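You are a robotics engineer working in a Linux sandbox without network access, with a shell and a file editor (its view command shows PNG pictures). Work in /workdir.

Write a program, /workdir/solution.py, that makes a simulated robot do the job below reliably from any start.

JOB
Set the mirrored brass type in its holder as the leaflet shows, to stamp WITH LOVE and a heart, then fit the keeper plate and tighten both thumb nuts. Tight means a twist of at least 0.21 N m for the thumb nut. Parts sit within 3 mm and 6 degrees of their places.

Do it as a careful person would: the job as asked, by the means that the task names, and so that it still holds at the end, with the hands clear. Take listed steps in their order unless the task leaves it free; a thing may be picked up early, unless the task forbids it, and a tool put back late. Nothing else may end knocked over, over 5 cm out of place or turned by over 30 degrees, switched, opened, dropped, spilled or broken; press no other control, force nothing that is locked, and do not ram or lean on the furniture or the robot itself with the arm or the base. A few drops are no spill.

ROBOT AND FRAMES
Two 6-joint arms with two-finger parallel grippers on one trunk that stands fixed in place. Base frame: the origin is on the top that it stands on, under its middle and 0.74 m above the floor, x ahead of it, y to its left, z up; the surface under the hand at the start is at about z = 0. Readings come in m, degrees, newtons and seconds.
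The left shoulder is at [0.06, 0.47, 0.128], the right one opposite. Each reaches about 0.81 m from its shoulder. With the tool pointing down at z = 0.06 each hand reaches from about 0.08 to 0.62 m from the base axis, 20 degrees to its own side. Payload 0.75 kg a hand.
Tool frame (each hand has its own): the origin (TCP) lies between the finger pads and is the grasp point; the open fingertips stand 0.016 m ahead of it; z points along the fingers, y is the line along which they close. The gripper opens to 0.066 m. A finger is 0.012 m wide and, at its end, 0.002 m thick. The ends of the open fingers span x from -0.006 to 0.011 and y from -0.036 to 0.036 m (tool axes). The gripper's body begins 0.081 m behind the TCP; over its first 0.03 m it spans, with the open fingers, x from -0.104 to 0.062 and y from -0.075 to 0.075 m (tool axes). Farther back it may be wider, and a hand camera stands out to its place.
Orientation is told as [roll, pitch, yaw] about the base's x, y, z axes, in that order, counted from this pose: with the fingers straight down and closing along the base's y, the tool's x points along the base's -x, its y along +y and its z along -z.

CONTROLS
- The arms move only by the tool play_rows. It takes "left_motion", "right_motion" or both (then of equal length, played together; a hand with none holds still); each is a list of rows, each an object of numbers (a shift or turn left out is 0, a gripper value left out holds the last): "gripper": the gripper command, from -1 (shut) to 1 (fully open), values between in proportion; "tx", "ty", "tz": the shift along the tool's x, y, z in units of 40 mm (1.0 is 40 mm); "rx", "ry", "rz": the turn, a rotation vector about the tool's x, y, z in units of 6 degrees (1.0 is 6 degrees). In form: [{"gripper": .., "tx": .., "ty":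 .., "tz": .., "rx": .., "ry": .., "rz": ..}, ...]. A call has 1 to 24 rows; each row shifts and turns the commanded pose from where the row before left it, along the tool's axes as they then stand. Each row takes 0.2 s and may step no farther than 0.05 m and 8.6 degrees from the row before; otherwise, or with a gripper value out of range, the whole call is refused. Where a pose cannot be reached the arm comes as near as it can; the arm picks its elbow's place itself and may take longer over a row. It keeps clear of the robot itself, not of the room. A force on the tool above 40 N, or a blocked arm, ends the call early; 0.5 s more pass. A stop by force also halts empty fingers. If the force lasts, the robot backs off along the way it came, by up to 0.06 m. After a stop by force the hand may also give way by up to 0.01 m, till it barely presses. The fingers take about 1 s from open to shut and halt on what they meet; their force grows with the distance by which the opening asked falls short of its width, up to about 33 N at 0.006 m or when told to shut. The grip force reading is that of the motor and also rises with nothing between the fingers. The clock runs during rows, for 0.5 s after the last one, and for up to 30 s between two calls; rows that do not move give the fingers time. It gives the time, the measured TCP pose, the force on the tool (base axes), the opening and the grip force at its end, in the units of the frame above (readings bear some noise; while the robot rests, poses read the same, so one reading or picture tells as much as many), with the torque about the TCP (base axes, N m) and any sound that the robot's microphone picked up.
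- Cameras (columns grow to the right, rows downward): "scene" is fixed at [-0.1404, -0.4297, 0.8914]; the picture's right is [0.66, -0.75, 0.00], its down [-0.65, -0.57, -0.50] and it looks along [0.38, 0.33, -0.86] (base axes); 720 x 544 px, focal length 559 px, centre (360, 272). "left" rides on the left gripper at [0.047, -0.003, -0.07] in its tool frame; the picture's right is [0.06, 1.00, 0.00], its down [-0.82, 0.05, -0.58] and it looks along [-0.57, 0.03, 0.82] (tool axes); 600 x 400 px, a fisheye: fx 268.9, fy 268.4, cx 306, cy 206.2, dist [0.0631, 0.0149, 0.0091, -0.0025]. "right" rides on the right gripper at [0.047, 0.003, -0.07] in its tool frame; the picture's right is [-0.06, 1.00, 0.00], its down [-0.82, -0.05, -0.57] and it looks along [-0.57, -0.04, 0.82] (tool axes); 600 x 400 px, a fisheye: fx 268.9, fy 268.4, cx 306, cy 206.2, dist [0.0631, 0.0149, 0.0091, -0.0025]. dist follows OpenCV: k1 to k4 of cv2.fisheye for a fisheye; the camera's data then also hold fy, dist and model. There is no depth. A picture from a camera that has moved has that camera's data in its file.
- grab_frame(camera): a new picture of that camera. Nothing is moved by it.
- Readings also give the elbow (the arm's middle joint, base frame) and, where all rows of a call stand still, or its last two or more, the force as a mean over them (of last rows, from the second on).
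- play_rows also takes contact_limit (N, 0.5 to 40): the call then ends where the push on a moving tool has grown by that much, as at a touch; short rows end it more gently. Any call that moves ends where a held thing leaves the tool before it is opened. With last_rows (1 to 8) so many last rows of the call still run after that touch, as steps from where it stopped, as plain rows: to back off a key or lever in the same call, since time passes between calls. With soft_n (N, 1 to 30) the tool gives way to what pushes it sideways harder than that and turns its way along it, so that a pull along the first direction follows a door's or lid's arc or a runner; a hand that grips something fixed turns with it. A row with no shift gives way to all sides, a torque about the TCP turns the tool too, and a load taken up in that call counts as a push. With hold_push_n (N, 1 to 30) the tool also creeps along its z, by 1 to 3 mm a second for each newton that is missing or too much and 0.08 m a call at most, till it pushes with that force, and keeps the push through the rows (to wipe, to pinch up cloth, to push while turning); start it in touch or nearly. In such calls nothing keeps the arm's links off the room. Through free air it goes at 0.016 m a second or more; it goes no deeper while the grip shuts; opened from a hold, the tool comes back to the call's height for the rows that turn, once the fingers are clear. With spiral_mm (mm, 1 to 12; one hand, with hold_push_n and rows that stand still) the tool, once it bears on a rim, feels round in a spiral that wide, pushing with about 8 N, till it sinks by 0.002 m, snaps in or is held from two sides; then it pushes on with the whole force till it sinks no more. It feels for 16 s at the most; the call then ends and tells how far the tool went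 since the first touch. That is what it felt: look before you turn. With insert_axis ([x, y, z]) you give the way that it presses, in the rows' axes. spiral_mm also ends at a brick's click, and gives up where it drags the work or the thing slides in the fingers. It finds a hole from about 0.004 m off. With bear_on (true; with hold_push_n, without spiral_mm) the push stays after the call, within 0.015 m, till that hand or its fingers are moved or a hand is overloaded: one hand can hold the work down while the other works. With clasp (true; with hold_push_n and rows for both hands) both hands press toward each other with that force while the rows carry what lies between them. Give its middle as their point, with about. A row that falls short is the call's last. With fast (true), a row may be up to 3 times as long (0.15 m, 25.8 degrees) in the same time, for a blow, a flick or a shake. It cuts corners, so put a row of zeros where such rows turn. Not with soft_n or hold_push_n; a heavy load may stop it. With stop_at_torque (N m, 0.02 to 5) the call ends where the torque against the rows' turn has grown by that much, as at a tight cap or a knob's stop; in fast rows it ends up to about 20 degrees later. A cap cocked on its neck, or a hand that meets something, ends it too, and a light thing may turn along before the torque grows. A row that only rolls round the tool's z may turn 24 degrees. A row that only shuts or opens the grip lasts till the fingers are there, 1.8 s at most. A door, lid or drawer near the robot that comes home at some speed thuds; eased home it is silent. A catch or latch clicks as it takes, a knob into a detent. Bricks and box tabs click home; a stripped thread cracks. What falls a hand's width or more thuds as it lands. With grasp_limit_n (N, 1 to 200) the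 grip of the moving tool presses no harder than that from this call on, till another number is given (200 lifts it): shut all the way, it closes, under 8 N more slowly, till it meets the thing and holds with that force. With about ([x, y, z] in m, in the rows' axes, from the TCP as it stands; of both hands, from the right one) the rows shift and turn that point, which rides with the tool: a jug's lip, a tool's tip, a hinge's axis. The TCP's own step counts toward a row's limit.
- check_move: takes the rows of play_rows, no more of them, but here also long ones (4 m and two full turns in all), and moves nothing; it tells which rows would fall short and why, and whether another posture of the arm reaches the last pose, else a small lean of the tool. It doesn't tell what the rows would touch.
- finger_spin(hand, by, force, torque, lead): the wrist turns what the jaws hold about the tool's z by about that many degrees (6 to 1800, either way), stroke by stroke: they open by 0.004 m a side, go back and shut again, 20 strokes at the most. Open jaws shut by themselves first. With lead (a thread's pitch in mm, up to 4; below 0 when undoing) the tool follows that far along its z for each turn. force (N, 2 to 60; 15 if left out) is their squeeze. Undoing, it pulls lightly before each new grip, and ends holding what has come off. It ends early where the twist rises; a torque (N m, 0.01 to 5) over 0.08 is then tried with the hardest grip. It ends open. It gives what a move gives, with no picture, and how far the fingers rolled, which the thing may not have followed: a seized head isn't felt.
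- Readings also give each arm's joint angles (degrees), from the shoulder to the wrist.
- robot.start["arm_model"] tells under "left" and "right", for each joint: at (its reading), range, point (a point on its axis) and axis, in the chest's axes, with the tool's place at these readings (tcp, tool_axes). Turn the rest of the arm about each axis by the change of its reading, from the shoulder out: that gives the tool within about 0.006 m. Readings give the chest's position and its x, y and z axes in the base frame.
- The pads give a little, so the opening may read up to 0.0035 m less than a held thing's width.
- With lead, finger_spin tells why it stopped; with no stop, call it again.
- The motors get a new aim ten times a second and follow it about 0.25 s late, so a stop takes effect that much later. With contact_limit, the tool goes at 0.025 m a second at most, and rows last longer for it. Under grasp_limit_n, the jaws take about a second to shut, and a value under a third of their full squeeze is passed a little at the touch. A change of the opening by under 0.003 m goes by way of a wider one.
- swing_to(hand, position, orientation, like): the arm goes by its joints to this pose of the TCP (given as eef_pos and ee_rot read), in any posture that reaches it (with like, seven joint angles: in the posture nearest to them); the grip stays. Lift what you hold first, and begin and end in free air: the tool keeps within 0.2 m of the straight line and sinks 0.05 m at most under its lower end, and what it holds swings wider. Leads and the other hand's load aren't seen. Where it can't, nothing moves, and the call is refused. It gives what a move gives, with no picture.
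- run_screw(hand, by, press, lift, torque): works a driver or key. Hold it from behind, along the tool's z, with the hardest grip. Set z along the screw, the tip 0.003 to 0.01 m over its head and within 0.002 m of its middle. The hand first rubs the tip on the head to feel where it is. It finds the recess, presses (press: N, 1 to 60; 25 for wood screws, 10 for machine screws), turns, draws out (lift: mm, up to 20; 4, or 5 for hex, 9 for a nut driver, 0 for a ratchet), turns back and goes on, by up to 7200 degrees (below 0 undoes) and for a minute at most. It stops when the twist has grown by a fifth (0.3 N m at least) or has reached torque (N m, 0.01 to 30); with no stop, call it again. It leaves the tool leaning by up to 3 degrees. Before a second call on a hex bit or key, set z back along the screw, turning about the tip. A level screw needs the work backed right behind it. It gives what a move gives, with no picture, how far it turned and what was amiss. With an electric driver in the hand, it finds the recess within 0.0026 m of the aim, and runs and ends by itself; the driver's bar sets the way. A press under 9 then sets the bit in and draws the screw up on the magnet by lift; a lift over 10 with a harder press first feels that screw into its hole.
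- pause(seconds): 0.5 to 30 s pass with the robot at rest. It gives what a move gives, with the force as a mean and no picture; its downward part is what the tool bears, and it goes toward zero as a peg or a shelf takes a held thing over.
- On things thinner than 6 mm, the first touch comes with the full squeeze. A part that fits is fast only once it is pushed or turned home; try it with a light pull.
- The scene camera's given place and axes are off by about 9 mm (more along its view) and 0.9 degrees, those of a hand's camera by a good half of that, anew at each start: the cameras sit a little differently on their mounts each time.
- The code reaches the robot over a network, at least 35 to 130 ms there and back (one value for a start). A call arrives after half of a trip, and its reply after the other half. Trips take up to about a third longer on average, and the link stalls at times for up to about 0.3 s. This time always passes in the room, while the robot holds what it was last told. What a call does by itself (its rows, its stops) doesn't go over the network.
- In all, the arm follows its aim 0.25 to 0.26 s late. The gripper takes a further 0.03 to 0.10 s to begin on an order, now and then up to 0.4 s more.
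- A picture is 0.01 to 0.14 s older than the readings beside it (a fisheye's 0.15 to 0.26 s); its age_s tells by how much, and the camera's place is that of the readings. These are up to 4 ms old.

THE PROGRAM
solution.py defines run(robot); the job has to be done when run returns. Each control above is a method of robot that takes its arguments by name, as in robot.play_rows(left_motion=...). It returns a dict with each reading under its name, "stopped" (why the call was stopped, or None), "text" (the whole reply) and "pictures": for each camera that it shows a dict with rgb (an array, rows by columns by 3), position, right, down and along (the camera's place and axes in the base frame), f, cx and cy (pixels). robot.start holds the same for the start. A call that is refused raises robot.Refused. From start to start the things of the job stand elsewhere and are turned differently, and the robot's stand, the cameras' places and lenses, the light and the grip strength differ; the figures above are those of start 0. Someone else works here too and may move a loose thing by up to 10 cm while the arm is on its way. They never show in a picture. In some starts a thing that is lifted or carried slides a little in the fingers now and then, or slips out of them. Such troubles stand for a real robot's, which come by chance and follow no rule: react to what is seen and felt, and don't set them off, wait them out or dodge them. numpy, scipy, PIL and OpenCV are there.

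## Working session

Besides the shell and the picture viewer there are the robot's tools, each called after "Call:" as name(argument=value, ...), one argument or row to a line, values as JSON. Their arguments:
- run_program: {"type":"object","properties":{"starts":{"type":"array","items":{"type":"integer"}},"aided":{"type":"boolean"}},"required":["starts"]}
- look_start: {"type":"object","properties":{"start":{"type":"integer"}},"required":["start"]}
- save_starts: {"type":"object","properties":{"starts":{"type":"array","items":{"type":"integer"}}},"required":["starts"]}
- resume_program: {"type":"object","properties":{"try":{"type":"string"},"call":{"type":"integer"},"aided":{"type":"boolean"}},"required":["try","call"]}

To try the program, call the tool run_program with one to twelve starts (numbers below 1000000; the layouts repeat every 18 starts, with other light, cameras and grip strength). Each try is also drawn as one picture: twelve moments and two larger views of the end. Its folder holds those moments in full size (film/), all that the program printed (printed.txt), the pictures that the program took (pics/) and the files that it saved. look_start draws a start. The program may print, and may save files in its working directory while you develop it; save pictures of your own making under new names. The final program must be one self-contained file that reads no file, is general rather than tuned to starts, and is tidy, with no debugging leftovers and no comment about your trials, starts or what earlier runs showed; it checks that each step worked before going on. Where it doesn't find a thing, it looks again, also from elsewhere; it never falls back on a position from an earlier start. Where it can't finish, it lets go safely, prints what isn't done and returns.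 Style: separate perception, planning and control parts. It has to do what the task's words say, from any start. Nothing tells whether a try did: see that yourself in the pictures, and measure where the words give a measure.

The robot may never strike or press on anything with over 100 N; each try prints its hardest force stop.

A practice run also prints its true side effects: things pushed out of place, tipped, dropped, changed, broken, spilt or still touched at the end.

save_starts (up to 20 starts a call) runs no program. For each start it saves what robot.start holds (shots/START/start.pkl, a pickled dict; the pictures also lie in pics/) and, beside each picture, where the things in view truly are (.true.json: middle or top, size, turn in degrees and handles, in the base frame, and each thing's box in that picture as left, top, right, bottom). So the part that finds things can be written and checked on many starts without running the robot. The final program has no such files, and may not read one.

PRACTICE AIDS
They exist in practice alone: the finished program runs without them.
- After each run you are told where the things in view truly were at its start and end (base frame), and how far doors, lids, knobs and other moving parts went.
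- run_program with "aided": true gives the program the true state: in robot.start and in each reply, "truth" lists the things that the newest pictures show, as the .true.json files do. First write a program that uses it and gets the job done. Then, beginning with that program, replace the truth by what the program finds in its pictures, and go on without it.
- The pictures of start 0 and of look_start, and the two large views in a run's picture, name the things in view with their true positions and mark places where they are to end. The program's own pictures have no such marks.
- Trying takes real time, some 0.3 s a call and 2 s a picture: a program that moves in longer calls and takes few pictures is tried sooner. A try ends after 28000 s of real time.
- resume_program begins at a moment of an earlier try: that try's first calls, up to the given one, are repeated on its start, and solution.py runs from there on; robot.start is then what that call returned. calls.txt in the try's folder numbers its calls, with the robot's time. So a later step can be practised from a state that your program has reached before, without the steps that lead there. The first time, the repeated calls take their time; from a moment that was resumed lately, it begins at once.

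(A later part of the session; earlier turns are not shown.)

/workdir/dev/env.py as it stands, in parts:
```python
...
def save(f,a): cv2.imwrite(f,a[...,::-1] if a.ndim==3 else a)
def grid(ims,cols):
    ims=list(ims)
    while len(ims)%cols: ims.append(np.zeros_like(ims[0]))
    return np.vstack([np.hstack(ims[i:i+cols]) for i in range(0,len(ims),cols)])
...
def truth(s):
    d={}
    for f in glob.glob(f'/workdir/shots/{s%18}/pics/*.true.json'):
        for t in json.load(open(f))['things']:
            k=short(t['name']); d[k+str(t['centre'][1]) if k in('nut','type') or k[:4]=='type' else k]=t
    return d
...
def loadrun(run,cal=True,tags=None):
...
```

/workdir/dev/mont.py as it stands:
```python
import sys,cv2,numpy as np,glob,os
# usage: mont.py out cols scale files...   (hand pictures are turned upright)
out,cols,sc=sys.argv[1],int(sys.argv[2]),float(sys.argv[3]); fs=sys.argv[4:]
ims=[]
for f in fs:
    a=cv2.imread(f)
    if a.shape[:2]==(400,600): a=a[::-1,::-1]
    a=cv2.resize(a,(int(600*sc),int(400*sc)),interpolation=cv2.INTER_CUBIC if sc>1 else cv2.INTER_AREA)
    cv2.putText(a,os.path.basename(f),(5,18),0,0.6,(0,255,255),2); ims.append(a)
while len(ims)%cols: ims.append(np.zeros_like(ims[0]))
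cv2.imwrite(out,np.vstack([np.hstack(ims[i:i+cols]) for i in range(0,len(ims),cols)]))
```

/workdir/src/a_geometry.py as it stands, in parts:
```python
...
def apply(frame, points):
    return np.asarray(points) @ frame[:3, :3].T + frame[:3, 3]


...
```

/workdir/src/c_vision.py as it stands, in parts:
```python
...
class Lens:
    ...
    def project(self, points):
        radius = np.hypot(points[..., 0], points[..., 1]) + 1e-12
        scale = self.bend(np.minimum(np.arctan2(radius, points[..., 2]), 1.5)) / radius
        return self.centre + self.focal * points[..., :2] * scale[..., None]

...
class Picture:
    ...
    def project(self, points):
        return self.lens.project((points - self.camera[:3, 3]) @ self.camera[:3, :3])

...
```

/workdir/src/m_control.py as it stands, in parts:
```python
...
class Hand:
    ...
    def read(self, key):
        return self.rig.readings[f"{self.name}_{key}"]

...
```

```bash
cd /workdir; cat src/c_vision.py src/d_calibrate.py
```

```text
# ======================================================================================
# Perception: pictures and edges
# ======================================================================================

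class Lens:
    """A fisheye lens."""

    def __init__(self, data):
        self.focal = np.array([data["f"], data["fy"]])
        self.centre = np.array([data["cx"], data["cy"]])
        self.dist = data["dist"]
        self.angles = np.linspace(0, 1.5, 600)
        self.radii = self.bend(self.angles)

    def bend(self, angle):
        square, (k1, k2, k3, k4) = angle * angle, self.dist
        return angle * (1 + square * (k1 + square * (k2 + square * (k3 + square * k4))))

    def project(self, points):
        radius = np.hypot(points[..., 0], points[..., 1]) + 1e-12
        scale = self.bend(np.minimum(np.arctan2(radius, points[..., 2]), 1.5)) / radius
        return self.centre + self.focal * points[..., :2] * scale[..., None]

    def rays(self, pixels):
        flat = (pixels - self.centre) / self.focal
        radius = length(flat)[..., None] + 1e-12
        angle = np.interp(radius, self.radii, self.angles)
        return np.concatenate([flat * np.sin(angle) / radius, np.cos(angle)], -1)


class Picture:
    """A hand camera's picture, with the state of the arm in which it was taken."""

    def __init__(self, rgb, eye, joints, opening):
        self.rgb, self.eye, self.lens = np.ascontiguousarray(rgb), eye, eye.lens
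        self.joints, self.opening = joints, opening
        self.camera = eye.camera(joints)
        self.clear = np.ones(rgb.shape[:2], np.uint8)

    def cover_fingers(self):
        """Marks what the fingers and the rim of the lens hide."""
        self.clear[:] = 0
        cv2.circle(self.clear, tuple(int(v) for v in self.lens.centre), 325, 1, -1)
        self.clear[:4] = self.clear[-4:] = self.clear[:, :4] = self.clear[:, -4:] = 0
        share = np.linspace(0, 1, 5)[:, None, None]
        rim = (FINGER_COVER[:-1] * (1 - share) + FINGER_COVER[1:] * share).swapaxes(0, 1)
        for side in (-1, 1):
            points = (rim.reshape(-1, 3) + [0, self.opening / 2, 0]) * [1, side, 1]
            pixels = self.lens.project(apply(inverse(self.eye.mount), points))
            corner = [[self.lens.centre[0] + side * 600, 600], [pixels[0, 0], 600]]
            cv2.fillPoly(self.clear, [np.round(np.vstack([pixels, corner])).astype(np.int32)], 0)

    def project(self, points):
        return self.lens.project((points - self.camera[:3, 3]) @ self.camera[:3, :3])

    def rays(self, pixels):
        return self.lens.rays(pixels) @ self.camera[:3, :3].T

    def shows(self, pixels):
        height, width = self.clear.shape
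        return self.clear[np.clip(pixels[..., 1] + 0.5, 0, height - 1).astype(int),
                          np.clip(pixels[..., 0] + 0.5, 0, width - 1).astype(int)] > 0

    def sample(self, pixels):
        """Colours at a two-dimensional array of pixels."""
        return cv2.remap(self.rgb, pixels.astype(np.float32), None, cv2.INTER_LINEAR,
                         borderMode=cv2.BORDER_REPLICATE).astype(np.float32)


def peaks(steps, values):
    """Place and height of the highest inner peak of each row; the height is 0 without a peak."""
    rows, best = np.arange(len(values)), values[:, 1:-1].argmax(1) + 1
    before, top, after = (values[rows, best + k] for k in (-1, 0, 1))
    fine = np.clip(0.5 * (before - after) / np.minimum(before - 2 * top + after, -1e-9), -1, 1)
    return (steps[best] + fine * (steps[1] - steps[0]),
            np.where((top >= before) & (top >= after), top, 0))


def seek_edges(picture, pixels, normals, reach, cue):
    """Looks along each normal for an edge: its offset in pixels and whether one was found."""
    steps = np.arange(-reach - 1.5, reach + 1.6, 0.5)
    lines = pixels[:, None] + steps[:, None] * normals[:, None]
    along = 1.2 * normals[:, None, ::-1] * [1, -1]
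    colours = (picture.sample(lines - along) + picture.sample(lines)
               + picture.sample(lines + along)) / 3
    change, steps = length(colours[:, 4:] - colours[:, :-4]), steps[2:-2]
    if cue is None:
        offsets, strength = peaks(steps, change)
        return offsets, strength > 12
    value = cue(colours)
    rough, rise = peaks(steps, (value[:, 4:] - value[:, :-4]) * (1 - 0.3 * (steps / reach) ** 2))
    offsets, strength = peaks(steps, change * (np.abs(steps - rough[:, None]) < 1.6))
    return np.where(strength > 0, offsets, rough), rise > 0.025


class Marks:
    """Edge points of a thing, each with the plane through the camera in which it was seen."""

    def __init__(self, picture, points, pixels, normals, reach, cue, weight=1.0):
        self.picture, self.sought = picture, len(points)
        self.points, self.planes, self.weight = points, points, weight
        if len(points):
            offsets, found = seek_edges(picture, pixels, normals, reach, cue)
            pixels = pixels + offsets[:, None] * normals
            found &= picture.shows(pixels)
            pixels, along = pixels[found], normals[found, ::-1] * [1, -1]
            self.points = points[found]
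            self.planes = unit(cross(picture.lens.rays(pixels), picture.lens.rays(pixels + along)))

    def errors(self, where):
        """Misses in pixels, and how they change with a step of the thing in its own axes."""
        view = inverse(self.picture.camera) @ where
        seen = apply(view, self.points)
        planes = self.planes * (self.picture.lens.focal[0] / length(seen))[:, None]
        own = planes @ view[:3, :3]
        return (planes * seen).sum(1), np.hstack([own, cross(self.points, own)])

    def equations(self, where, scale):
        """Robustly weighted normal equations for a step of the thing."""
        errors, slopes = self.errors(where)
        weighted = slopes.T * (self.weight / (1 + (errors / scale) ** 2) ** 2 / scale ** 2)
        return weighted @ slopes, weighted @ errors

    def hits(self, where, within=1.0):
        return int((np.abs(self.errors(where)[0]) < within).sum())


def mark_shape(picture, shape, where, reach):
    """Seeks the outline of a shape, and its inner edges too once the pose is nearly right."""
    points, pixels, normals, outer = shape.outline(picture, where, reach <= 3 or shape is MATS)
    marks = [Marks(picture, points[outer], pixels[outer], normals[outer], reach, shape.cue)]
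    if reach <= 3 and not outer.all():
        marks.append(Marks(picture, points[~outer], pixels[~outer], normals[~outer], 2.5, None, 0.5))
    return marks


def fit_edges(mark, where, reaches, trust):
    """Moves a thing onto its edges; gives its pose and the share of the edge points that fit.

    mark(pose, reach) gives the Marks; trust is the information matrix of the first pose.
    """
    first, marks = where, []
    for reach in reaches:
        marks = mark(where, reach)
        for _ in range(4):
            matrix, vector = trust.copy(), trust @ step_between(first, where)
            for group in marks:
                more = group.equations(where, max(reach / 4, 0.6))
                matrix, vector = matrix + more[0], vector + more[1]
            where = where @ step_pose(-np.linalg.solve(matrix, vector))
    return where, sum(m.hits(where) for m in marks) / max(sum(m.sought for m in marks), 20)


def fit_shape(pictures, shape, where, reaches, trust):
    return fit_edges(lambda now, reach: [m for p in pictures for m in mark_shape(p, shape, now, reach)],
                     where, reaches, trust)


def ground_grid(x_range, y_range, height, cell):
    xs, ys = (np.arange(*span, cell, dtype=np.float32) for span in (x_range, y_range))
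    return np.stack(np.broadcast_arrays(xs[:, None], ys[None], np.float32(height)), -1)


# ======================================================================================
# Perception: where the hands truly are
# ======================================================================================

class Eye:
    """The true pose of a hand and of its camera as a function of the joint readings.

    The unknowns are a step of the arm's foot, an offset of each joint, a step of the tool
    on the wrist and the camera's mount on the tool.
    """

    TRUST = stiffness([3 * MM] * 3, [0.7 * DEG] * 3, [3 * DEG] * 6, [1.5 * MM] * 3, [0.3 * DEG] * 3)

    def __init__(self, linkage, data, tool):
        self.linkage, self.lens = linkage, Lens(data)
        axes = np.array([data["right"], data["down"], data["along"]]).T
        self.mount = inverse(tool) @ pose(rotation(rotation_vector(axes)), data["position"])
        self.foot = pose(None, linkage.shoulder)
        self.set(np.zeros(18))

    def set(self, values):
        self.values, self.offsets = values, values[6:12]
        self.base = self.foot @ step_pose(values[:6]) @ inverse(self.foot)
        self.flange = step_pose(values[12:])

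    def tool(self, joints):
        return self.base @ self.linkage.forward(joints + self.offsets) @ self.flange

    def camera(self, joints):
        return self.tool(joints) @ self.mount

    def joints(self, tool):
        """The joint readings at which the tool truly has this pose."""
        return self.linkage.solve(inverse(self.base) @ tool @ inverse(self.flange)) - self.offsets

    def slopes(self, joints):
        """Step of the camera, in its own axes, for a change of each unknown."""
        to_camera = adjoint(inverse(self.mount))
        return np.hstack([adjoint(inverse(self.camera(joints)) @ self.foot),
                          to_camera @ self.linkage.jacobian(joints + self.offsets), to_camera])

    def fit_mount(self, pictures):
        """Finds the camera's place on the tool from the outline of the fingers."""
        def mark(tool, reach):
            marks = []
            for picture, side in itertools.product(pictures, (-1, 1)):
                edges = (FINGER_EDGES + [0, picture.opening / 2, 0]) * [1, side, 1]
                shares = np.linspace(0.1, 0.88, 10), np.linspace(0.25, 0.75, 4), np.linspace(0.1, 0.88, 10)
                points, ahead = (np.vstack([a + (s[:, None] + more) * (b - a) for (a, b), s in zip(edges, shares)])
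                                 for more in (0, 0.01))
                pixels = picture.project(apply(tool, points))
                normals = unit(picture.project(apply(tool, ahead)) - pixels)[:, ::-1] * [side, -side]
                marks.append(Marks(picture, points, pixels, normals, reach,
                                   lambda colours: 0.1 * np.log(colours.mean(-1) + 30)))
            return marks

        for picture in pictures:
            picture.camera, picture.clear[:] = np.eye(4), 1
        tool, share = fit_edges(mark, inverse(self.mount), (36, 24, 12, 5, 3),
                                stiffness([5 * MM] * 3, [0.3 * DEG] * 3))
        self.mount = inverse(tool)
        return share


def footprint(boxes, yaw, cell, half, grow=0.0):
    """Top view of boxes as a 0/1 picture whose rows run along x, centred on the origin."""
    rows, columns = (round(h / cell) for h in half)
    canvas = np.zeros((2 * rows + 1, 2 * columns + 1), np.float32)
    for low, high in boxes:
        low, high = low[:2] - grow, high[:2] + grow
        corners = np.array([low, (low[0], high[1]), high, (high[0], low[1])]) @ rot_z(yaw)[:2, :2].T
        corners = (corners / cell + [rows, columns])[:, ::-1]
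        cv2.fillConvexPoly(canvas, np.round(corners * 16).astype(np.int32), 1.0, shift=4)
    return canvas


def match_footprint(votes, grid, boxes, yaws, half, band):
    """Best planar pose of a footprint on a map that is positive on the thing, negative off it."""
    cell, best = float(grid[1, 0, 0] - grid[0, 0, 0]), (-np.inf, None)
    for yaw in yaws:
        inner = footprint(boxes, yaw, cell, half)
        template = 2 * inner - footprint(boxes, yaw, cell, half, band)
        scores = cv2.matchTemplate(votes, template / np.abs(template).sum(), cv2.TM_CCORR)
        row, column = np.unravel_index(scores.argmax(), scores.shape)
        if scores[row, column] > best[0]:
            x, y, _ = grid[row + inner.shape[0] // 2, column + inner.shape[1] // 2]
            best = float(scores[row, column]), pose(rot_z(yaw), (x, y, 0))
    return best


def vote_map(pictures, grid, judge):
    """Mean of a judgement of colours, from -1 to 1, over the pictures that show each grid point."""
    total, count = 0, 0
    for picture in pictures:
        pixels = picture.project(grid)
        shown = picture.shows(pixels)
        total, count = total + judge(picture.sample(pixels)) * shown, count + shown
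    return (total / np.maximum(count, 1)).astype(np.float32)


def green_vote(colours):
    return np.clip((-0.07 - redness(colours)) / 0.02, -1, 1)


def grey_vote(colours):
    return np.minimum(np.clip((0.05 - warmth(colours)) / 0.02, -1, 1), -green_vote(colours))


def mark_mats(picture):
    """Finds the mats in a picture whose camera pose is still rough: their pose and Marks."""
    grid = ground_grid((0.0, 0.5), (-0.5, 0.5), 8 * MM, 5 * MM)
    _, board = match_footprint(vote_map([picture], grid, green_vote), grid, MATS.boxes,
                               np.arange(-6, 7, 3) * DEG, (0.15, 0.34), 20 * MM)
    board, share = fit_shape([picture], MATS, board, (24, 12, 5),
                             stiffness([20 * MM] * 3, [3 * DEG] * 3))
    marks = mark_shape(picture, MATS, board, 3)[0]
    return (board, marks) if share > 0.6 and marks.hits(board) >= 40 else None


def find_bar(pictures, shape, board, height, skip=None):
    """Finds the holder or the keeper, both long and grey, anywhere in front of the leaflet."""
    x, y, _ = board[:3, 3]
    grid = ground_grid((x - 0.36, x + 0.27), (y - 0.36, y + 0.36), height + 8 * MM, 4 * MM)
    votes = vote_map(pictures, grid, grey_vote)
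    votes[(grid[..., 0] > x + 0.14) & (votes > 0)] = 0
    if skip is not None:
        votes[(np.abs(apply(inverse(skip), grid)[..., :2]) < HOLDER.boxes[0, 1, :2]).all(-1)] = -0.5
    score, where = match_footprint(votes, grid, shape.boxes, np.arange(-60, 61, 3) * DEG,
                                   (0.14, 0.15), 8 * MM)
    where[2, 3] = height
    where, share = fit_shape(pictures, shape, where, (14, 8, 4, 3),
                             stiffness([8 * MM] * 3, [2 * DEG, 5 * DEG, 3 * DEG]))
    return where if score > 0.3 and share > 0.4 else None


def adjust(eyes, poses, sightings, scales):
    """Fits the arms' unknowns and the poses of the things to all edges at once.

    poses maps names to poses, with "board" first; sightings are pairs of a name and Marks.
    Each picture may also stray a little from the arm's model.
    """
    pictures = list({id(m.picture): m.picture for _, m in sightings}.values())
    keys = [id(e) for e in eyes] + list(poses) + [id(p) for p in pictures]
    sizes = [18] * len(eyes) + [6] * (len(poses) + len(pictures))
    slot = {k: np.arange(end - size, end) for k, size, end in zip(keys, sizes, np.cumsum(sizes))}
    trust = np.zeros(sum(sizes))
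    values = np.zeros(sum(sizes))
    for eye in eyes:
        trust[slot[id(eye)]], values[slot[id(eye)]] = np.diag(Eye.TRUST), eye.values
    for picture in pictures:
        trust[slot[id(picture)]] = np.diag(stiffness([0.2 * MM] * 3, [0.04 * DEG] * 3))
    loose = np.diag(stiffness([0.1] * 3, [1.0] * 3)).copy()
    for name in poses:
        trust[slot[name]] = loose
    trust[slot["board"][2:5]] = 1e12  # the board lies flat on the table
    first = dict(poses)
    for scale in scales:
        matrix, vector = np.diag(trust), trust * values
        slopes = {}
        for picture in pictures:
            picture.camera = picture.eye.camera(picture.joints) @ step_pose(values[slot[id(picture)]])
            slopes[id(picture)] = np.hstack([picture.eye.slopes(picture.joints), np.eye(6)])
        for name, marks in sightings:
            picture = marks.picture
            local, pull = marks.equations(poses[name], scale)
            chain = np.hstack([np.eye(6), -adjoint(inverse(poses[name]) @ picture.camera)
                               @ slopes[id(picture)]])
            index = np.concatenate([slot[name], slot[id(picture.eye)], slot[id(picture)]])
            matrix[np.ix_(index, index)] += 0.2 * chain.T @ local @ chain
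            vector[index] += 0.2 * chain.T @ pull
        values -= np.linalg.solve(matrix, vector)
        for eye in eyes:
            eye.set(values[slot[id(eye)]].copy())
        for name in poses:
            poses[name] = first[name] @ step_pose(values[slot[name]])
    for picture in pictures:
        picture.camera = picture.eye.camera(picture.joints) @ step_pose(values[slot[id(picture)]])


def calibrate(eyes, pictures):
    """Calibrates both arms on the mats, the holder and the keeper; gives their poses, or None."""
    for eye in eyes:
        own = [p for p in pictures if p.eye is eye]
        if eye.fit_mount(own[:3]) < 0.6 and eye.fit_mount(own[3:6]) < 0.6:
            return None
    for picture in pictures:
        picture.cover_fingers()
        picture.camera = picture.eye.camera(picture.joints)
    found = [f for f in map(mark_mats, pictures) if f]
    if any(sum(m.picture.eye is eye for _, m in found) < 3 for eye in eyes):
        return None
    poses = {"board": shift(*np.median([b[:2, 3] for b, _ in found], 0), 0)}
    adjust(eyes, poses, [("board", m) for _, m in found], (100, 50, 20, 8, 3, 1.5, 1))
    for picture in pictures:
        picture.camera = picture.eye.camera(picture.joints)
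    clearest = [m.picture for _, m in found]
    poses["holder"] = find_bar(clearest, HOLDER, poses["board"], 8 * MM)
    if poses["holder"] is None:
        return None
    poses["keeper"] = find_bar(clearest, KEEPER, poses["board"], 20 * MM, poses["holder"])
    if poses["keeper"] is None:
        return None
    shapes = {"board": MATS, "holder": HOLDER, "keeper": KEEPER}
    for reach in (6, 3, 3):
        sightings = [(name, marks) for picture in pictures for name, shape in shapes.items()
                     for marks in mark_shape(picture, shape, poses[name], reach)]
        adjust(eyes, poses, sightings, [max(reach / 4, 0.6)] * 3)
    return poses
```

```bash
cd /workdir; cat src/m_control.py src/p_job.py; cat dev/build.sh dev/hooks.py dev/env.py dev/m_collect.py
```

```text
# ======================================================================================
# Control
# ======================================================================================

class Setback(Exception):
    """A step did not work as planned."""


class Rig:
    """The robot with its latest readings and its two hands."""

    def __init__(self, robot):
        self.robot, self.readings = robot, robot.start
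        self.hands = [Hand(self, "left", 1), Hand(self, "right", -1)]

    def call(self, control, **arguments):
        reply = getattr(self.robot, control)(**arguments)
        if "left_eef_pos" in reply:
            self.readings = reply
        return reply


class Hand:
    """One arm, moved by true poses.

    Friction lets each joint stand still while its command crosses a dead band. The hand
    keeps track of where in that band the command lies (the lead) and takes up the slack.
    """

    STILL = np.array([0.02, 0.03, 0.05, 0.08, 0.06, 0.15]) * DEG
    FULL_OPENING = 66 * MM

    def __init__(self, rig, name, side):
        self.rig, self.name, self.side = rig, name, side
        self.linkage = Linkage(rig.readings, name)
        self.eye = Eye(self.linkage, rig.readings["pictures"][name], self.read_pose())
        self.band = np.array([0.3, 0.7, 0.6, 0.3, 0.22, 0.3]) * DEG
        self.lead = np.zeros(6)

    def read(self, key):
        return self.rig.readings[f"{self.name}_{key}"]

    def read_pose(self):
        roll, pitch, yaw = np.array(self.read("ee_rot")) * DEG
        return tool_pose(self.read("eef_pos"), yaw, pitch, roll)

    @property
    def joints(self):
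        return self.linkage.solve(self.read_pose())

    @property
    def tool(self):
        return self.eye.tool(self.joints)

    @property
    def opening(self):
        return self.read("gripper_width")

    def look(self):
        data = self.rig.call("grab_frame", camera=self.name)["pictures"][self.name]
        picture = Picture(data["rgb"], self.eye, self.joints, self.opening)
        picture.cover_fingers()
        return picture

    def send(self, rows, **options):
        reply = self.rig.call("play_rows", **{f"{self.name}_motion": rows}, **options)
        return reply["stopped"]

    def grip(self, opening, **options):
        self.send([{"gripper": 2 * opening / self.FULL_OPENING - 1}], **options)

    def follow(self, goals, opening=None, touch=False, rest=0, **options):
        """Leads the joints through a list of goals; with touch, something may hold them back."""
        first = self.joints
        at, lead, side = first, self.lead, np.zeros(6)
        commands = [at + lead]
        for goal in goals:
            moves = np.abs(goal - at) > self.STILL
            side = np.where(moves, np.sign(goal - at), side)
            lead = np.where(moves, side * self.band, lead)
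            if len(commands) == 1 and len(goals) > 1:
                commands.append(at + lead)
            at = np.where(moves, goal, at)
            commands.append(at + lead)
        poses = [self.linkage.forward(c) for c in commands]
        steps = [step_between(a, b) / ([40 * MM] * 3 + [6 * DEG] * 3) for a, b in zip(poses, poses[1:])]
        rows = [dict(zip(("tx", "ty", "tz", "rx", "ry", "rz"), map(float, s))) for s in steps]
        rows += [{}] * rest
        if opening is not None:
            rows[0]["gripper"] = 2 * opening / self.FULL_OPENING - 1
        if any(length(s[:3]) > 1.24 or length(s[3:]) > 1.42 for s in steps):
            options["fast"] = True
        for start in range(0, len(rows), 24):
            stopped = self.send(rows[start:start + 24], **options)
            if stopped:
                self.lead = np.zeros(6)
                raise Setback(f"the {self.name} arm was stopped: {stopped}")
        before, self.lead = self.lead, commands[-1] - self.joints
        if not touch:
            travel = np.abs(self.joints - first)
            driven = (side != 0) & (travel > 2 * self.STILL)
            turned = driven & (side * before < -0.6 * self.band) & (travel.max() < 5 * DEG)
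            self.band = np.where(turned, self.band + 0.15 * (side * self.lead - self.band), self.band)
            self.band = np.clip(self.band, 0.1 * DEG, 1.2 * DEG)
            self.lead = np.where(driven, side * self.band, np.clip(self.lead, -self.band, self.band))

    def route(self, first, last, step, turn=18 * DEG):
        """Joint goals along a straight line; the wrist rolls evenly and within its range."""
        rolls = self.eye.joints(first)[5], self.eye.joints(last)[5]
        swing = cross(first[:3, 2], last[:3, 2])
        swing = unit(swing) * math.atan2(length(swing), first[:3, 2] @ last[:3, 2])
        angle = max(length(rotation_vector(inverse(first) @ last)), abs(rolls[1] - rolls[0]))
        count = math.ceil(max(length(last[:3, 3] - first[:3, 3]) / step, angle / turn, 1))
        goals = []
        for share in np.arange(1, count + 1) / count:
            place = first[:3, 3] + share * (last[:3, 3] - first[:3, 3])
            goal = self.eye.joints(pose(rotation(share * swing) @ first[:3, :3], place))
            goal[5] = rolls[0] + share * (rolls[1] - rolls[0])
            goals.append(goal)
        return goals

    def move(self, *targets, step=40 * MM, **options):
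        poses = (self.tool,) + targets
        self.follow([g for a, b in zip(poses, poses[1:]) for g in self.route(a, b, step)], **options)

    def settle(self, target, within=(0.7 * MM, 0.5 * MM, 1 * MM), tries=3):
        """Corrects the pose till it lies within these distances along the tool's axes."""
        for _ in range(tries):
            error = step_between(self.tool, target)
            if (np.abs(error[:3]) < within).all() and length(error[3:]) < 0.8 * DEG:
                return
            self.move(target)


# ======================================================================================
# The job
# ======================================================================================

# Places (for the left hand), yaw, pitch and roll from which each hand first looks at the table.
SURVEY = [((0.30, 0.32, 0.20), 0, 10, 0), ((0.35, 0.26, 0.16), 0, 0, 0), ((0.33, 0.08, 0.16), 0, 0, 0),
          ((0.21, 0.07, 0.15), 0, 10, 0), ((0.17, 0.24, 0.20), 0, 15, 0), ((0.26, 0.27, 0.16), 90, 0, 0),
          ((0.23, 0.04, 0.11), 90, 0, 0), ((0.26, 0.16, 0.14), -45, 0, 25), ((0.24, 0.10, 0.11), -90, 0, 0),
          ((0.24, 0.17, 0.15), -170, 0, 0), ((0.20, 0.27, 0.17), -90, 0, 0)]


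def mirrored(hand, place, yaw=0, pitch=0, roll=0):
    return tool_pose(np.array(place) * [1, hand.side, 1], hand.side * yaw * DEG, pitch * DEG,
                     hand.side * roll * DEG)


def park(hand):
    hand.move(mirrored(hand, (0.24, 0.40, 0.20)))


def survey(rig):
    pictures = []
    park(rig.hands[1])
    for hand in rig.hands:
        for view in SURVEY:
            hand.move(mirrored(hand, *view), rest=1)
            pictures.append(hand.look())
        park(hand)
    return pictures
#!/bin/sh
# usage: build.sh [dev main]   (without: the final program)
cd /workdir; if [ -n "$1" ]; then cat src/[a-y]_*.py dev/hooks.py dev/$1 > solution.py; else cat src/[a-y]_*.py > solution.py; fi; python3 -m py_compile solution.py && rm -rf __pycache__ && wc -l solution.py


# ---- dev hooks
import os,sys,pickle,time,json,glob,copy,traceback
np.set_printoptions(linewidth=220,precision=2,suppress=True)
_LOG=open('log.txt','a'); _PICS=[]; _DATA={}; _N=[0]; _RIG=[]
def log(*a):
    print(f"[{_N[0]} t={_RIG[0].readings['t']:.0f} cpu={time.process_time():.0f}]" if _RIG else '',*a,file=_LOG,flush=True)
_call=Rig.call
def _c(self,control,**a):
    if not _RIG: _RIG.append(self)
    r=_call(self,control,**a); _N[0]+=1
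    if r['stopped'] or control not in('play_rows','grab_frame') or 'sound' in r['text'].lower() or 'hear' in r['text'].lower(): log(control,{k:v for k,v in a.items() if 'motion' not in k},'STOP' if r['stopped'] else '',r['stopped'],'|',' / '.join(l for l in r['text'].split('\n') if not l.startswith(('left_','right_','chest','t:','left joints','right joints')))[:700])
    return r
Rig.call=_c
_look=Hand.look
def _l(self):
    p=_look(self); p.n=_N[0]; p.hand=self.name; _PICS.append((p.n,self.name,p.joints,p.opening,_DATA.get('tag'))); return p
Hand.look=_l
def _short(n): return n.replace('letter ','').replace(' type block','').replace('steel type ','').replace('black ','').replace('thumb ','').replace(' plate','')
def _truth():
    s=int(os.getcwd().split('start')[-1].split('_')[0]); d={}
    for f in glob.glob(f'/workdir/shots/{s%18}/pics/*.true.json'):
        for t in json.load(open(f))['things']:
            k=_short(t['name']); d[k+str(t['centre'][1]) if k=='nut' or k[:4]=='type' else k]=t
    return d
def _dump(**k):
    _DATA.update(k); rig=_RIG[0]
    pickle.dump(dict(_DATA,pics=_PICS,start={k:v for k,v in rig.robot.start.items() if k not in('truth',)},eyes={h.name:(h.eye.values,h.eye.mount) for h in rig.hands}),open('dump.pkl','wb'))
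import glob,pickle,json,sys,time,os
for _f in sorted(glob.glob('/workdir/src/[a-y]_*.py')): exec(compile(open(_f).read(),_f,'exec'))
np.set_printoptions(linewidth=220,precision=2,suppress=True)
def rd(r,h): a=np.array(r[h+'_ee_rot'])*DEG; return tool_pose(r[h+'_eef_pos'],a[2],a[1],a[0])
def save(f,a): cv2.imwrite(f,a[...,::-1] if a.ndim==3 else a)
def grid(ims,cols):
    ims=list(ims)
    while len(ims)%cols: ims.append(np.zeros_like(ims[0]))
    return np.vstack([np.hstack(ims[i:i+cols]) for i in range(0,len(ims),cols)])
def dots(a,uv,sc=1,col=(255,0,0),r=1):
    for u in np.reshape(uv,(-1,2)): cv2.circle(a,tuple(np.round(((u+.5)*sc-.5)*8).astype(int)),int(8*r),col,-1,cv2.LINE_AA,3)
def short(n): return n.replace('letter ','').replace(' type block','').replace('steel type ','').replace('black ','').replace('thumb ','').replace(' plate','')
def truth(s):
    d={}
    for f in glob.glob(f'/workdir/shots/{s%18}/pics/*.true.json'):
        for t in json.load(open(f))['things']:
            k=short(t['name']); d[k+str(t['centre'][1]) if k in('nut','type') or k[:4]=='type' else k]=t
    return d
def load5(s):
    log=pickle.load(open(f'/workdir/runs/005_start{s}/log.pkl','rb')); st=log[0][2]; last=st
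    eyes={h:Eye(Linkage(st,h),st['pictures'][h],rd(st,h)) for h in('left','right')}; P={h:[] for h in eyes}
    for name,kw,r in log[1:]:
        if name=='grab_frame':
            h=kw['camera']; P[h].append(Picture(r['pictures'][h]['rgb'],eyes[h],eyes[h].linkage.solve(rd(last,h)),last[h+'_gripper_width']))
        elif 'left_eef_pos' in r: last=r
    return eyes,P
def loadrun(run,cal=True,tags=None):
    "dump, eyes, pictures of a run"
    D=pickle.load(open(f'/workdir/runs/{run}/dump.pkl','rb')); st=D['start']
    eyes={h:Eye(Linkage(st,h),st['pictures'][h],rd(st,h)) for h in('left','right')}
    if cal:
        for h,e in eyes.items(): e.set(D['eyes'][h][0]); e.mount=D['eyes'][h][1]
    P=[]; F={h:sorted(glob.glob(f'/workdir/runs/{run}/pics/*_{h}.png'),key=lambda f:int(os.path.basename(f).split('_')[0]))[1:] for h in eyes}
    for n,h,q,w,tag in D['pics']:
        f=F[h].pop(0)
        if tags is not None and not tags(tag): continue
        p=Picture(cv2.imread(f)[...,::-1],eyes[h],q,w); p.n,p.hand,p.tag,p.file=n,h,tag,f; p.cover_fingers(); P.append(p)
    return D,eyes,P
def run(robot):
    S=[]; rig=Rig(robot); rng=np.random.default_rng(1); T=_truth()
    try:
        _DATA['tag']='survey'; pics=survey(rig); log('survey done')
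        ps=calibrate([h.eye for h in rig.hands],pics); _dump(poses=ps); log(*[f'{k} {v[:3,3]*1e3} {rotation_vector(v)/DEG}' for k,v in ps.items()])
        kc=np.array(T['keeper']['centre']); W=ps['keeper']@shift(-kc[0],-kc[1],-.02); W=pose(rot_z(heading(ps['board'][:3,0]))); W[:2,3]=(ps['keeper'][:3,3]-W[:3,:3]@kc)[:2]; _DATA['W']=W
        bx=ps['board'][0,3]; S=[]
        for hand in rig.hands:
            hub=mirrored(hand,(0.24,0.24,0.13))
            for k,t in T.items():
                if k in('holder','keeper') or k[:4]=='type': continue
                c=apply(W,t['centre'])
                if (c[1]>0)!=(hand.side>0): continue
                _DATA['tag']=k; n=0
                for trial in range(30):
                    yaw=(t['yaw']+90*rng.integers(4)+rng.normal()*8)*DEG
                    tool=tool_pose([c[0],c[1],t['foot_top_z'][1]+.045],yaw); tool[:2,3]+=rng.normal(size=2)*.004
                    if hand.linkage.margin(hand.eye.joints(tool))<2*DEG or c[0]>bx+.115: tool[:3,3]+=unit(hub[:3,3]-tool[:3,3])*[1,1,0]*.05
                    body=apply(tool,np.array([[-.104,0,0],[.062,0,0],[0,.075,0],[0,-.075,0],[-.05,0,0]]))
                    if hand.linkage.margin(hand.eye.joints(tool))<2*DEG or length(body[:,:2]).min()<.065 or body[:,0].max()>bx+.2 or length(body[:,:2]-hand.linkage.shoulder[:2]).min()<.13 or length(tool[:2,3]-hand.linkage.shoulder[:2])<.17: continue
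                    up=lambda a: shift(0,0,max(0,.105-a[2,3]))@a
                    via=[up(hand.tool)]+([hub] if min(length(hand.tool[:2,3]),length(tool[:2,3]))<.17 else [])
                    hand.move(*via,up(tool),tool,rest=1); hand.look(); n+=1
                    if n==(2 if t['tilt'] or k[:3]=='nut' else 1): break
            hand.move(shift(0,0,.04)@hand.tool,hub)
            _DATA['tag']='servo'; base=ps['holder']@tool_pose([0,.03*hand.side,.085],-hand.side*90*DEG); hand.move(shift(0,0,.03)@base,base)
            if hand.side>0:
                qc=hand.joints+hand.lead
                def stepq(tag,*dqs):
                    nonlocal qc
                    rows=[]
                    for dq in dqs:
                        q2=qc+np.array(dq)*DEG; st=step_between(hand.linkage.forward(qc),hand.linkage.forward(q2))/([.04]*3+[6*DEG]*3); qc=q2
                        rows.append(dict(zip(("tx","ty","tz","rx","ry","rz"),map(float,st))))
                    hand.send(rows); S.append((tag,qc.copy(),hand.joints,hand.read('joint angles'),hand.read_pose()))
                I=np.eye(6); Z=np.zeros(6)
                stepq('centre',-hand.lead/DEG,Z)
                for i in range(3): stepq('zero',Z)
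                for i in range(6): stepq('tiny',I[0]*.01*(-1)**i)
                for j,d,n in((3,.1,6),(4,.1,6),(0,.08,8)):
                    for sg,m in((1,n),(-1,2*n),(1,n)):
                        for i in range(m): stepq(f'q{j}{sg:+d}',I[j]*d*sg,Z)
                for i in range(6): stepq('sh',I[1]*.4*(-1)**i,Z)
                hand.lead[:]=0
            hand.move(hub)
            if hand.side<0:
                _DATA['tag']='leaf'
                for y in(-.17,-.12): hand.move(tool_pose([bx+.08,ps['board'][1,3]+y,.12],0,-25*DEG),rest=1); hand.look()
                hand.move(hub)
            park(hand)
    except Exception: log(traceback.format_exc()); print('EXC')
    _dump(servo=S)
```

```bash
cd /workdir; ls shots/9 shots/9/pics; cat shots/9/pics/*scene*.true.json | head -c 3000; python3 dev/mont.py /tmp/m.png 3 0.9 shots/{2,6,9,15,16,1}/pics/*scene.png
```

```text
shots/9:
pics
start.pkl

shots/9/pics:
000_left.json
000_left.png
000_left.true.json
000_right.json
000_right.png
000_right.true.json
000_scene.json
000_scene.png
000_scene.true.json
{"time_s": 0.0, "things": [{"name": "steel type holder", "centre": [0.202, 0.06, 0.027], "size": [0.27, 0.056, 0.038], "yaw": -90.0, "tilt": 0, "foot_top_z": [0.008, 0.046], "box": [267, 274, 393, 373]}, {"name": "letter w type block", "centre": [0.384, 0.115, 0.025], "size": [0.014, 0.02, 0.034], "yaw": -97.0, "tilt": 0, "foot_top_z": [0.008, 0.042], "box": [237, 275, 250, 295]}, {"name": "letter i type block", "centre": [0.388, 0.068, 0.025], "size": [0.014, 0.02, 0.034], "yaw": -83.0, "tilt": 0, "foot_top_z": [0.008, 0.042], "box": [254, 263, 267, 282]}, {"name": "letter t type block", "centre": [0.232, -0.189, 0.025], "size": [0.014, 0.02, 0.034], "yaw": 159.0, "tilt": 0, "foot_top_z": [0.008, 0.042], "box": [402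, 235, 414, 253]}, {"name": "letter h type block", "centre": [0.424, 0.045, 0.009], "size": [0.014, 0.02, 0.034], "yaw": 105.0, "tilt": 95, "foot_top_z": [-0.002, 0.021], "box": [249, 256, 267, 268]}, {"name": "blank type block", "centre": [0.335, 0.049, 0.021], "size": [0.014, 0.02, 0.026], "yaw": -86.0, "tilt": 0, "foot_top_z": [0.008, 0.034], "box": [281, 273, 293, 290]}, {"name": "letter l type block", "centre": [0.117, -0.196, 0.009], "size": [0.014, 0.02, 0.034], "yaw": 89.0, "tilt": 95, "foot_top_z": [-0.002, 0.021], "box": [447, 265, 465, 282]}, {"name": "letter o type block", "centre": [0.209, 0.419, 0.017], "size": [0.014, 0.02, 0.034], "yaw": 63.0, "tilt": 0, "foot_top_z": [0.0, 0.034], "box": [163, 432, 169, 444]}, {"name": "letter v type block", "centre": [0.207, -0.288, 0.017], "size": [0.014, 0.02, 0.034], "yaw": -77.0, "tilt": 0, "foot_top_z": [0.0, 0.034], "box": [442, 220, 454, 238]}, {"name": "letter e type block", "centre": [0.116, 0.054, 0.017], "size": [0.014, 0.02, 0.034], "yaw": 89.0, "tilt": 0, "foot_top_z": [0.0, 0.034], "box": [364, 333, 377, 353]}, {"name": "heart type block", "centre": [0.367, 0.399, 0.017], "size": [0.014, 0.02, 0.034], "yaw": 68.0, "tilt": 0, "foot_top_z": [0.0, 0.034], "box": [114, 370, 128, 391]}, {"name": "black keeper plate", "centre": [0.29, 0.06, 0.023], "size": [0.256, 0.042, 0.005], "yaw": -90.0, "tilt": 0, "foot_top_z": [0.02, 0.025], "box": [240, 255, 353, 338]}, {"name": "thumb nut", "centre": [0.075, 0.247, 0.007], "size": [0.028, 0.028, 0.013], "yaw": 102.0, "tilt": 0, "foot_top_z": [0.0, 0.013], "box": [300, 417, 318, 435]}, {"name": "thumb nut", "centre": [0.356, -0.025, 0.015], "size": [0.028, 0.028, 0.013], "yaw": 113.0, "tilt": 0, "foot_top_z": [0.008, 0.021], "box": [300, 252, 314, 265]}, {"name": "letter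 s type block", "centre": [0.3, 0.26, 0.025], "size": [0.014, 0.02, 0.034], "yaw": -90.0, "tilt": 0, "foot_top_z": [0.008, 0.042], "box": [204, 341, 219, 362]}, {"name": "letter n type block", "centre": [0.245, 0.26, 0.025], "size": [0.014, 0.02, 0.034], "yaw": -90.0, "tilt": 0, "foot_top_z": [0.008, 0.042], "box": [225, 358, 240, 379]}]}
```

View /tmp/m.png

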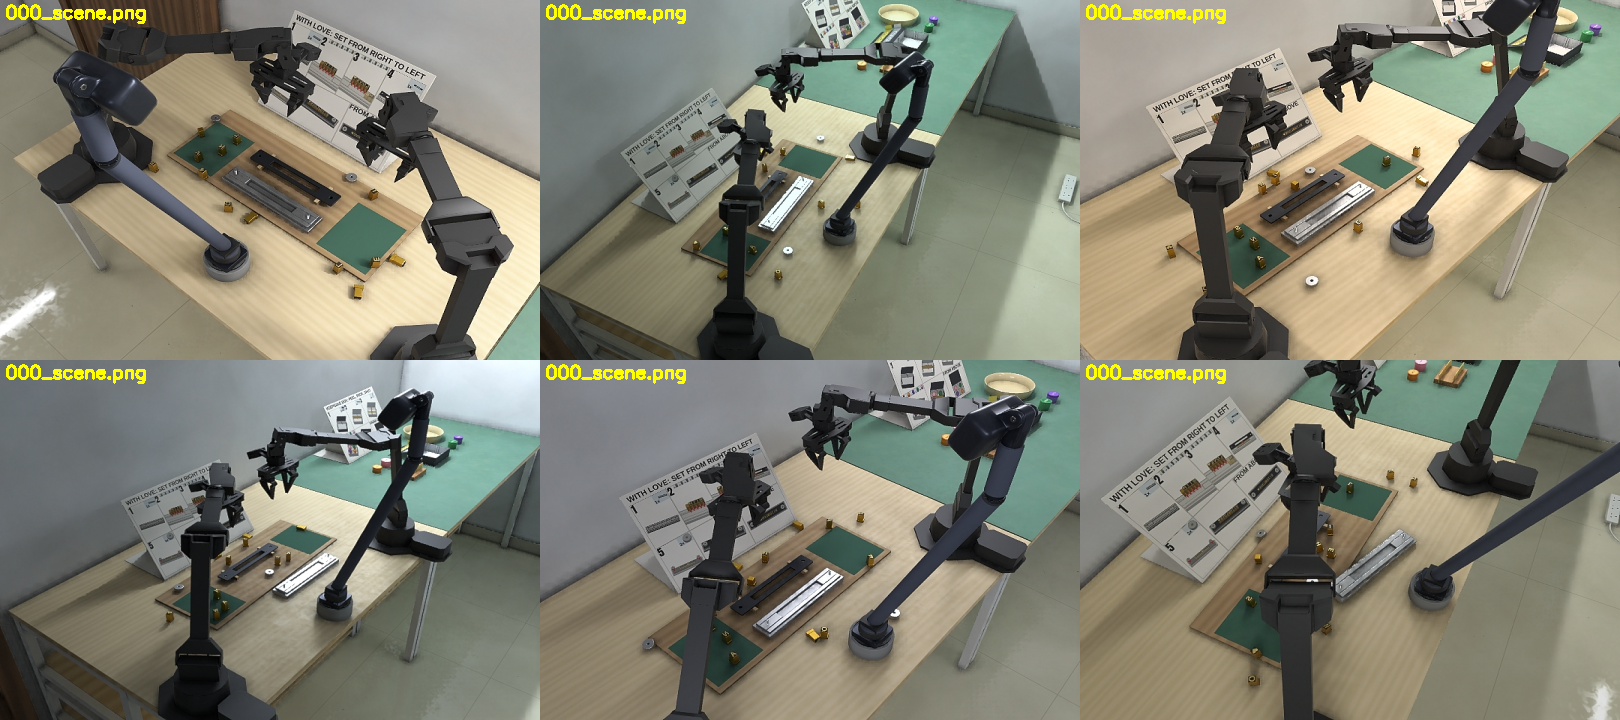

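```bash
cd /workdir; cat > dev/v1.py <<'E'
exec(open('/workdir/dev/env.py').read())
run=sys.argv[1]; s=int(run.split('start')[1]); D,eyes,P=loadrun(run,tags=lambda t:t not in('survey','servo','leaf')); T=truth(s); W=D['W']
ims=[]
for p in P:
    t=T[p.tag]; c=apply(W,t['centre']); u=p.project(c).round().astype(int)
    a=cv2.copyMakeBorder(p.rgb,80,80,80,80,cv2.BORDER_CONSTANT)[u[1]+10:u[1]+150,u[0]+10:u[0]+150]
    a=cv2.resize(a,None,fx=2,fy=2,interpolation=cv2.INTER_CUBIC); cv2.putText(a,f"{p.tag} {t['tilt']}",(2,14),0,.5,(255,0,0),1); ims.append(a)
save('/tmp/m.png',grid(ims,6))
E
python3 dev/v1.py 008_start16; cp /tmp/m.png /tmp/m1.png; python3 dev/v1.py 008_start6
```

```text
(no output)
```

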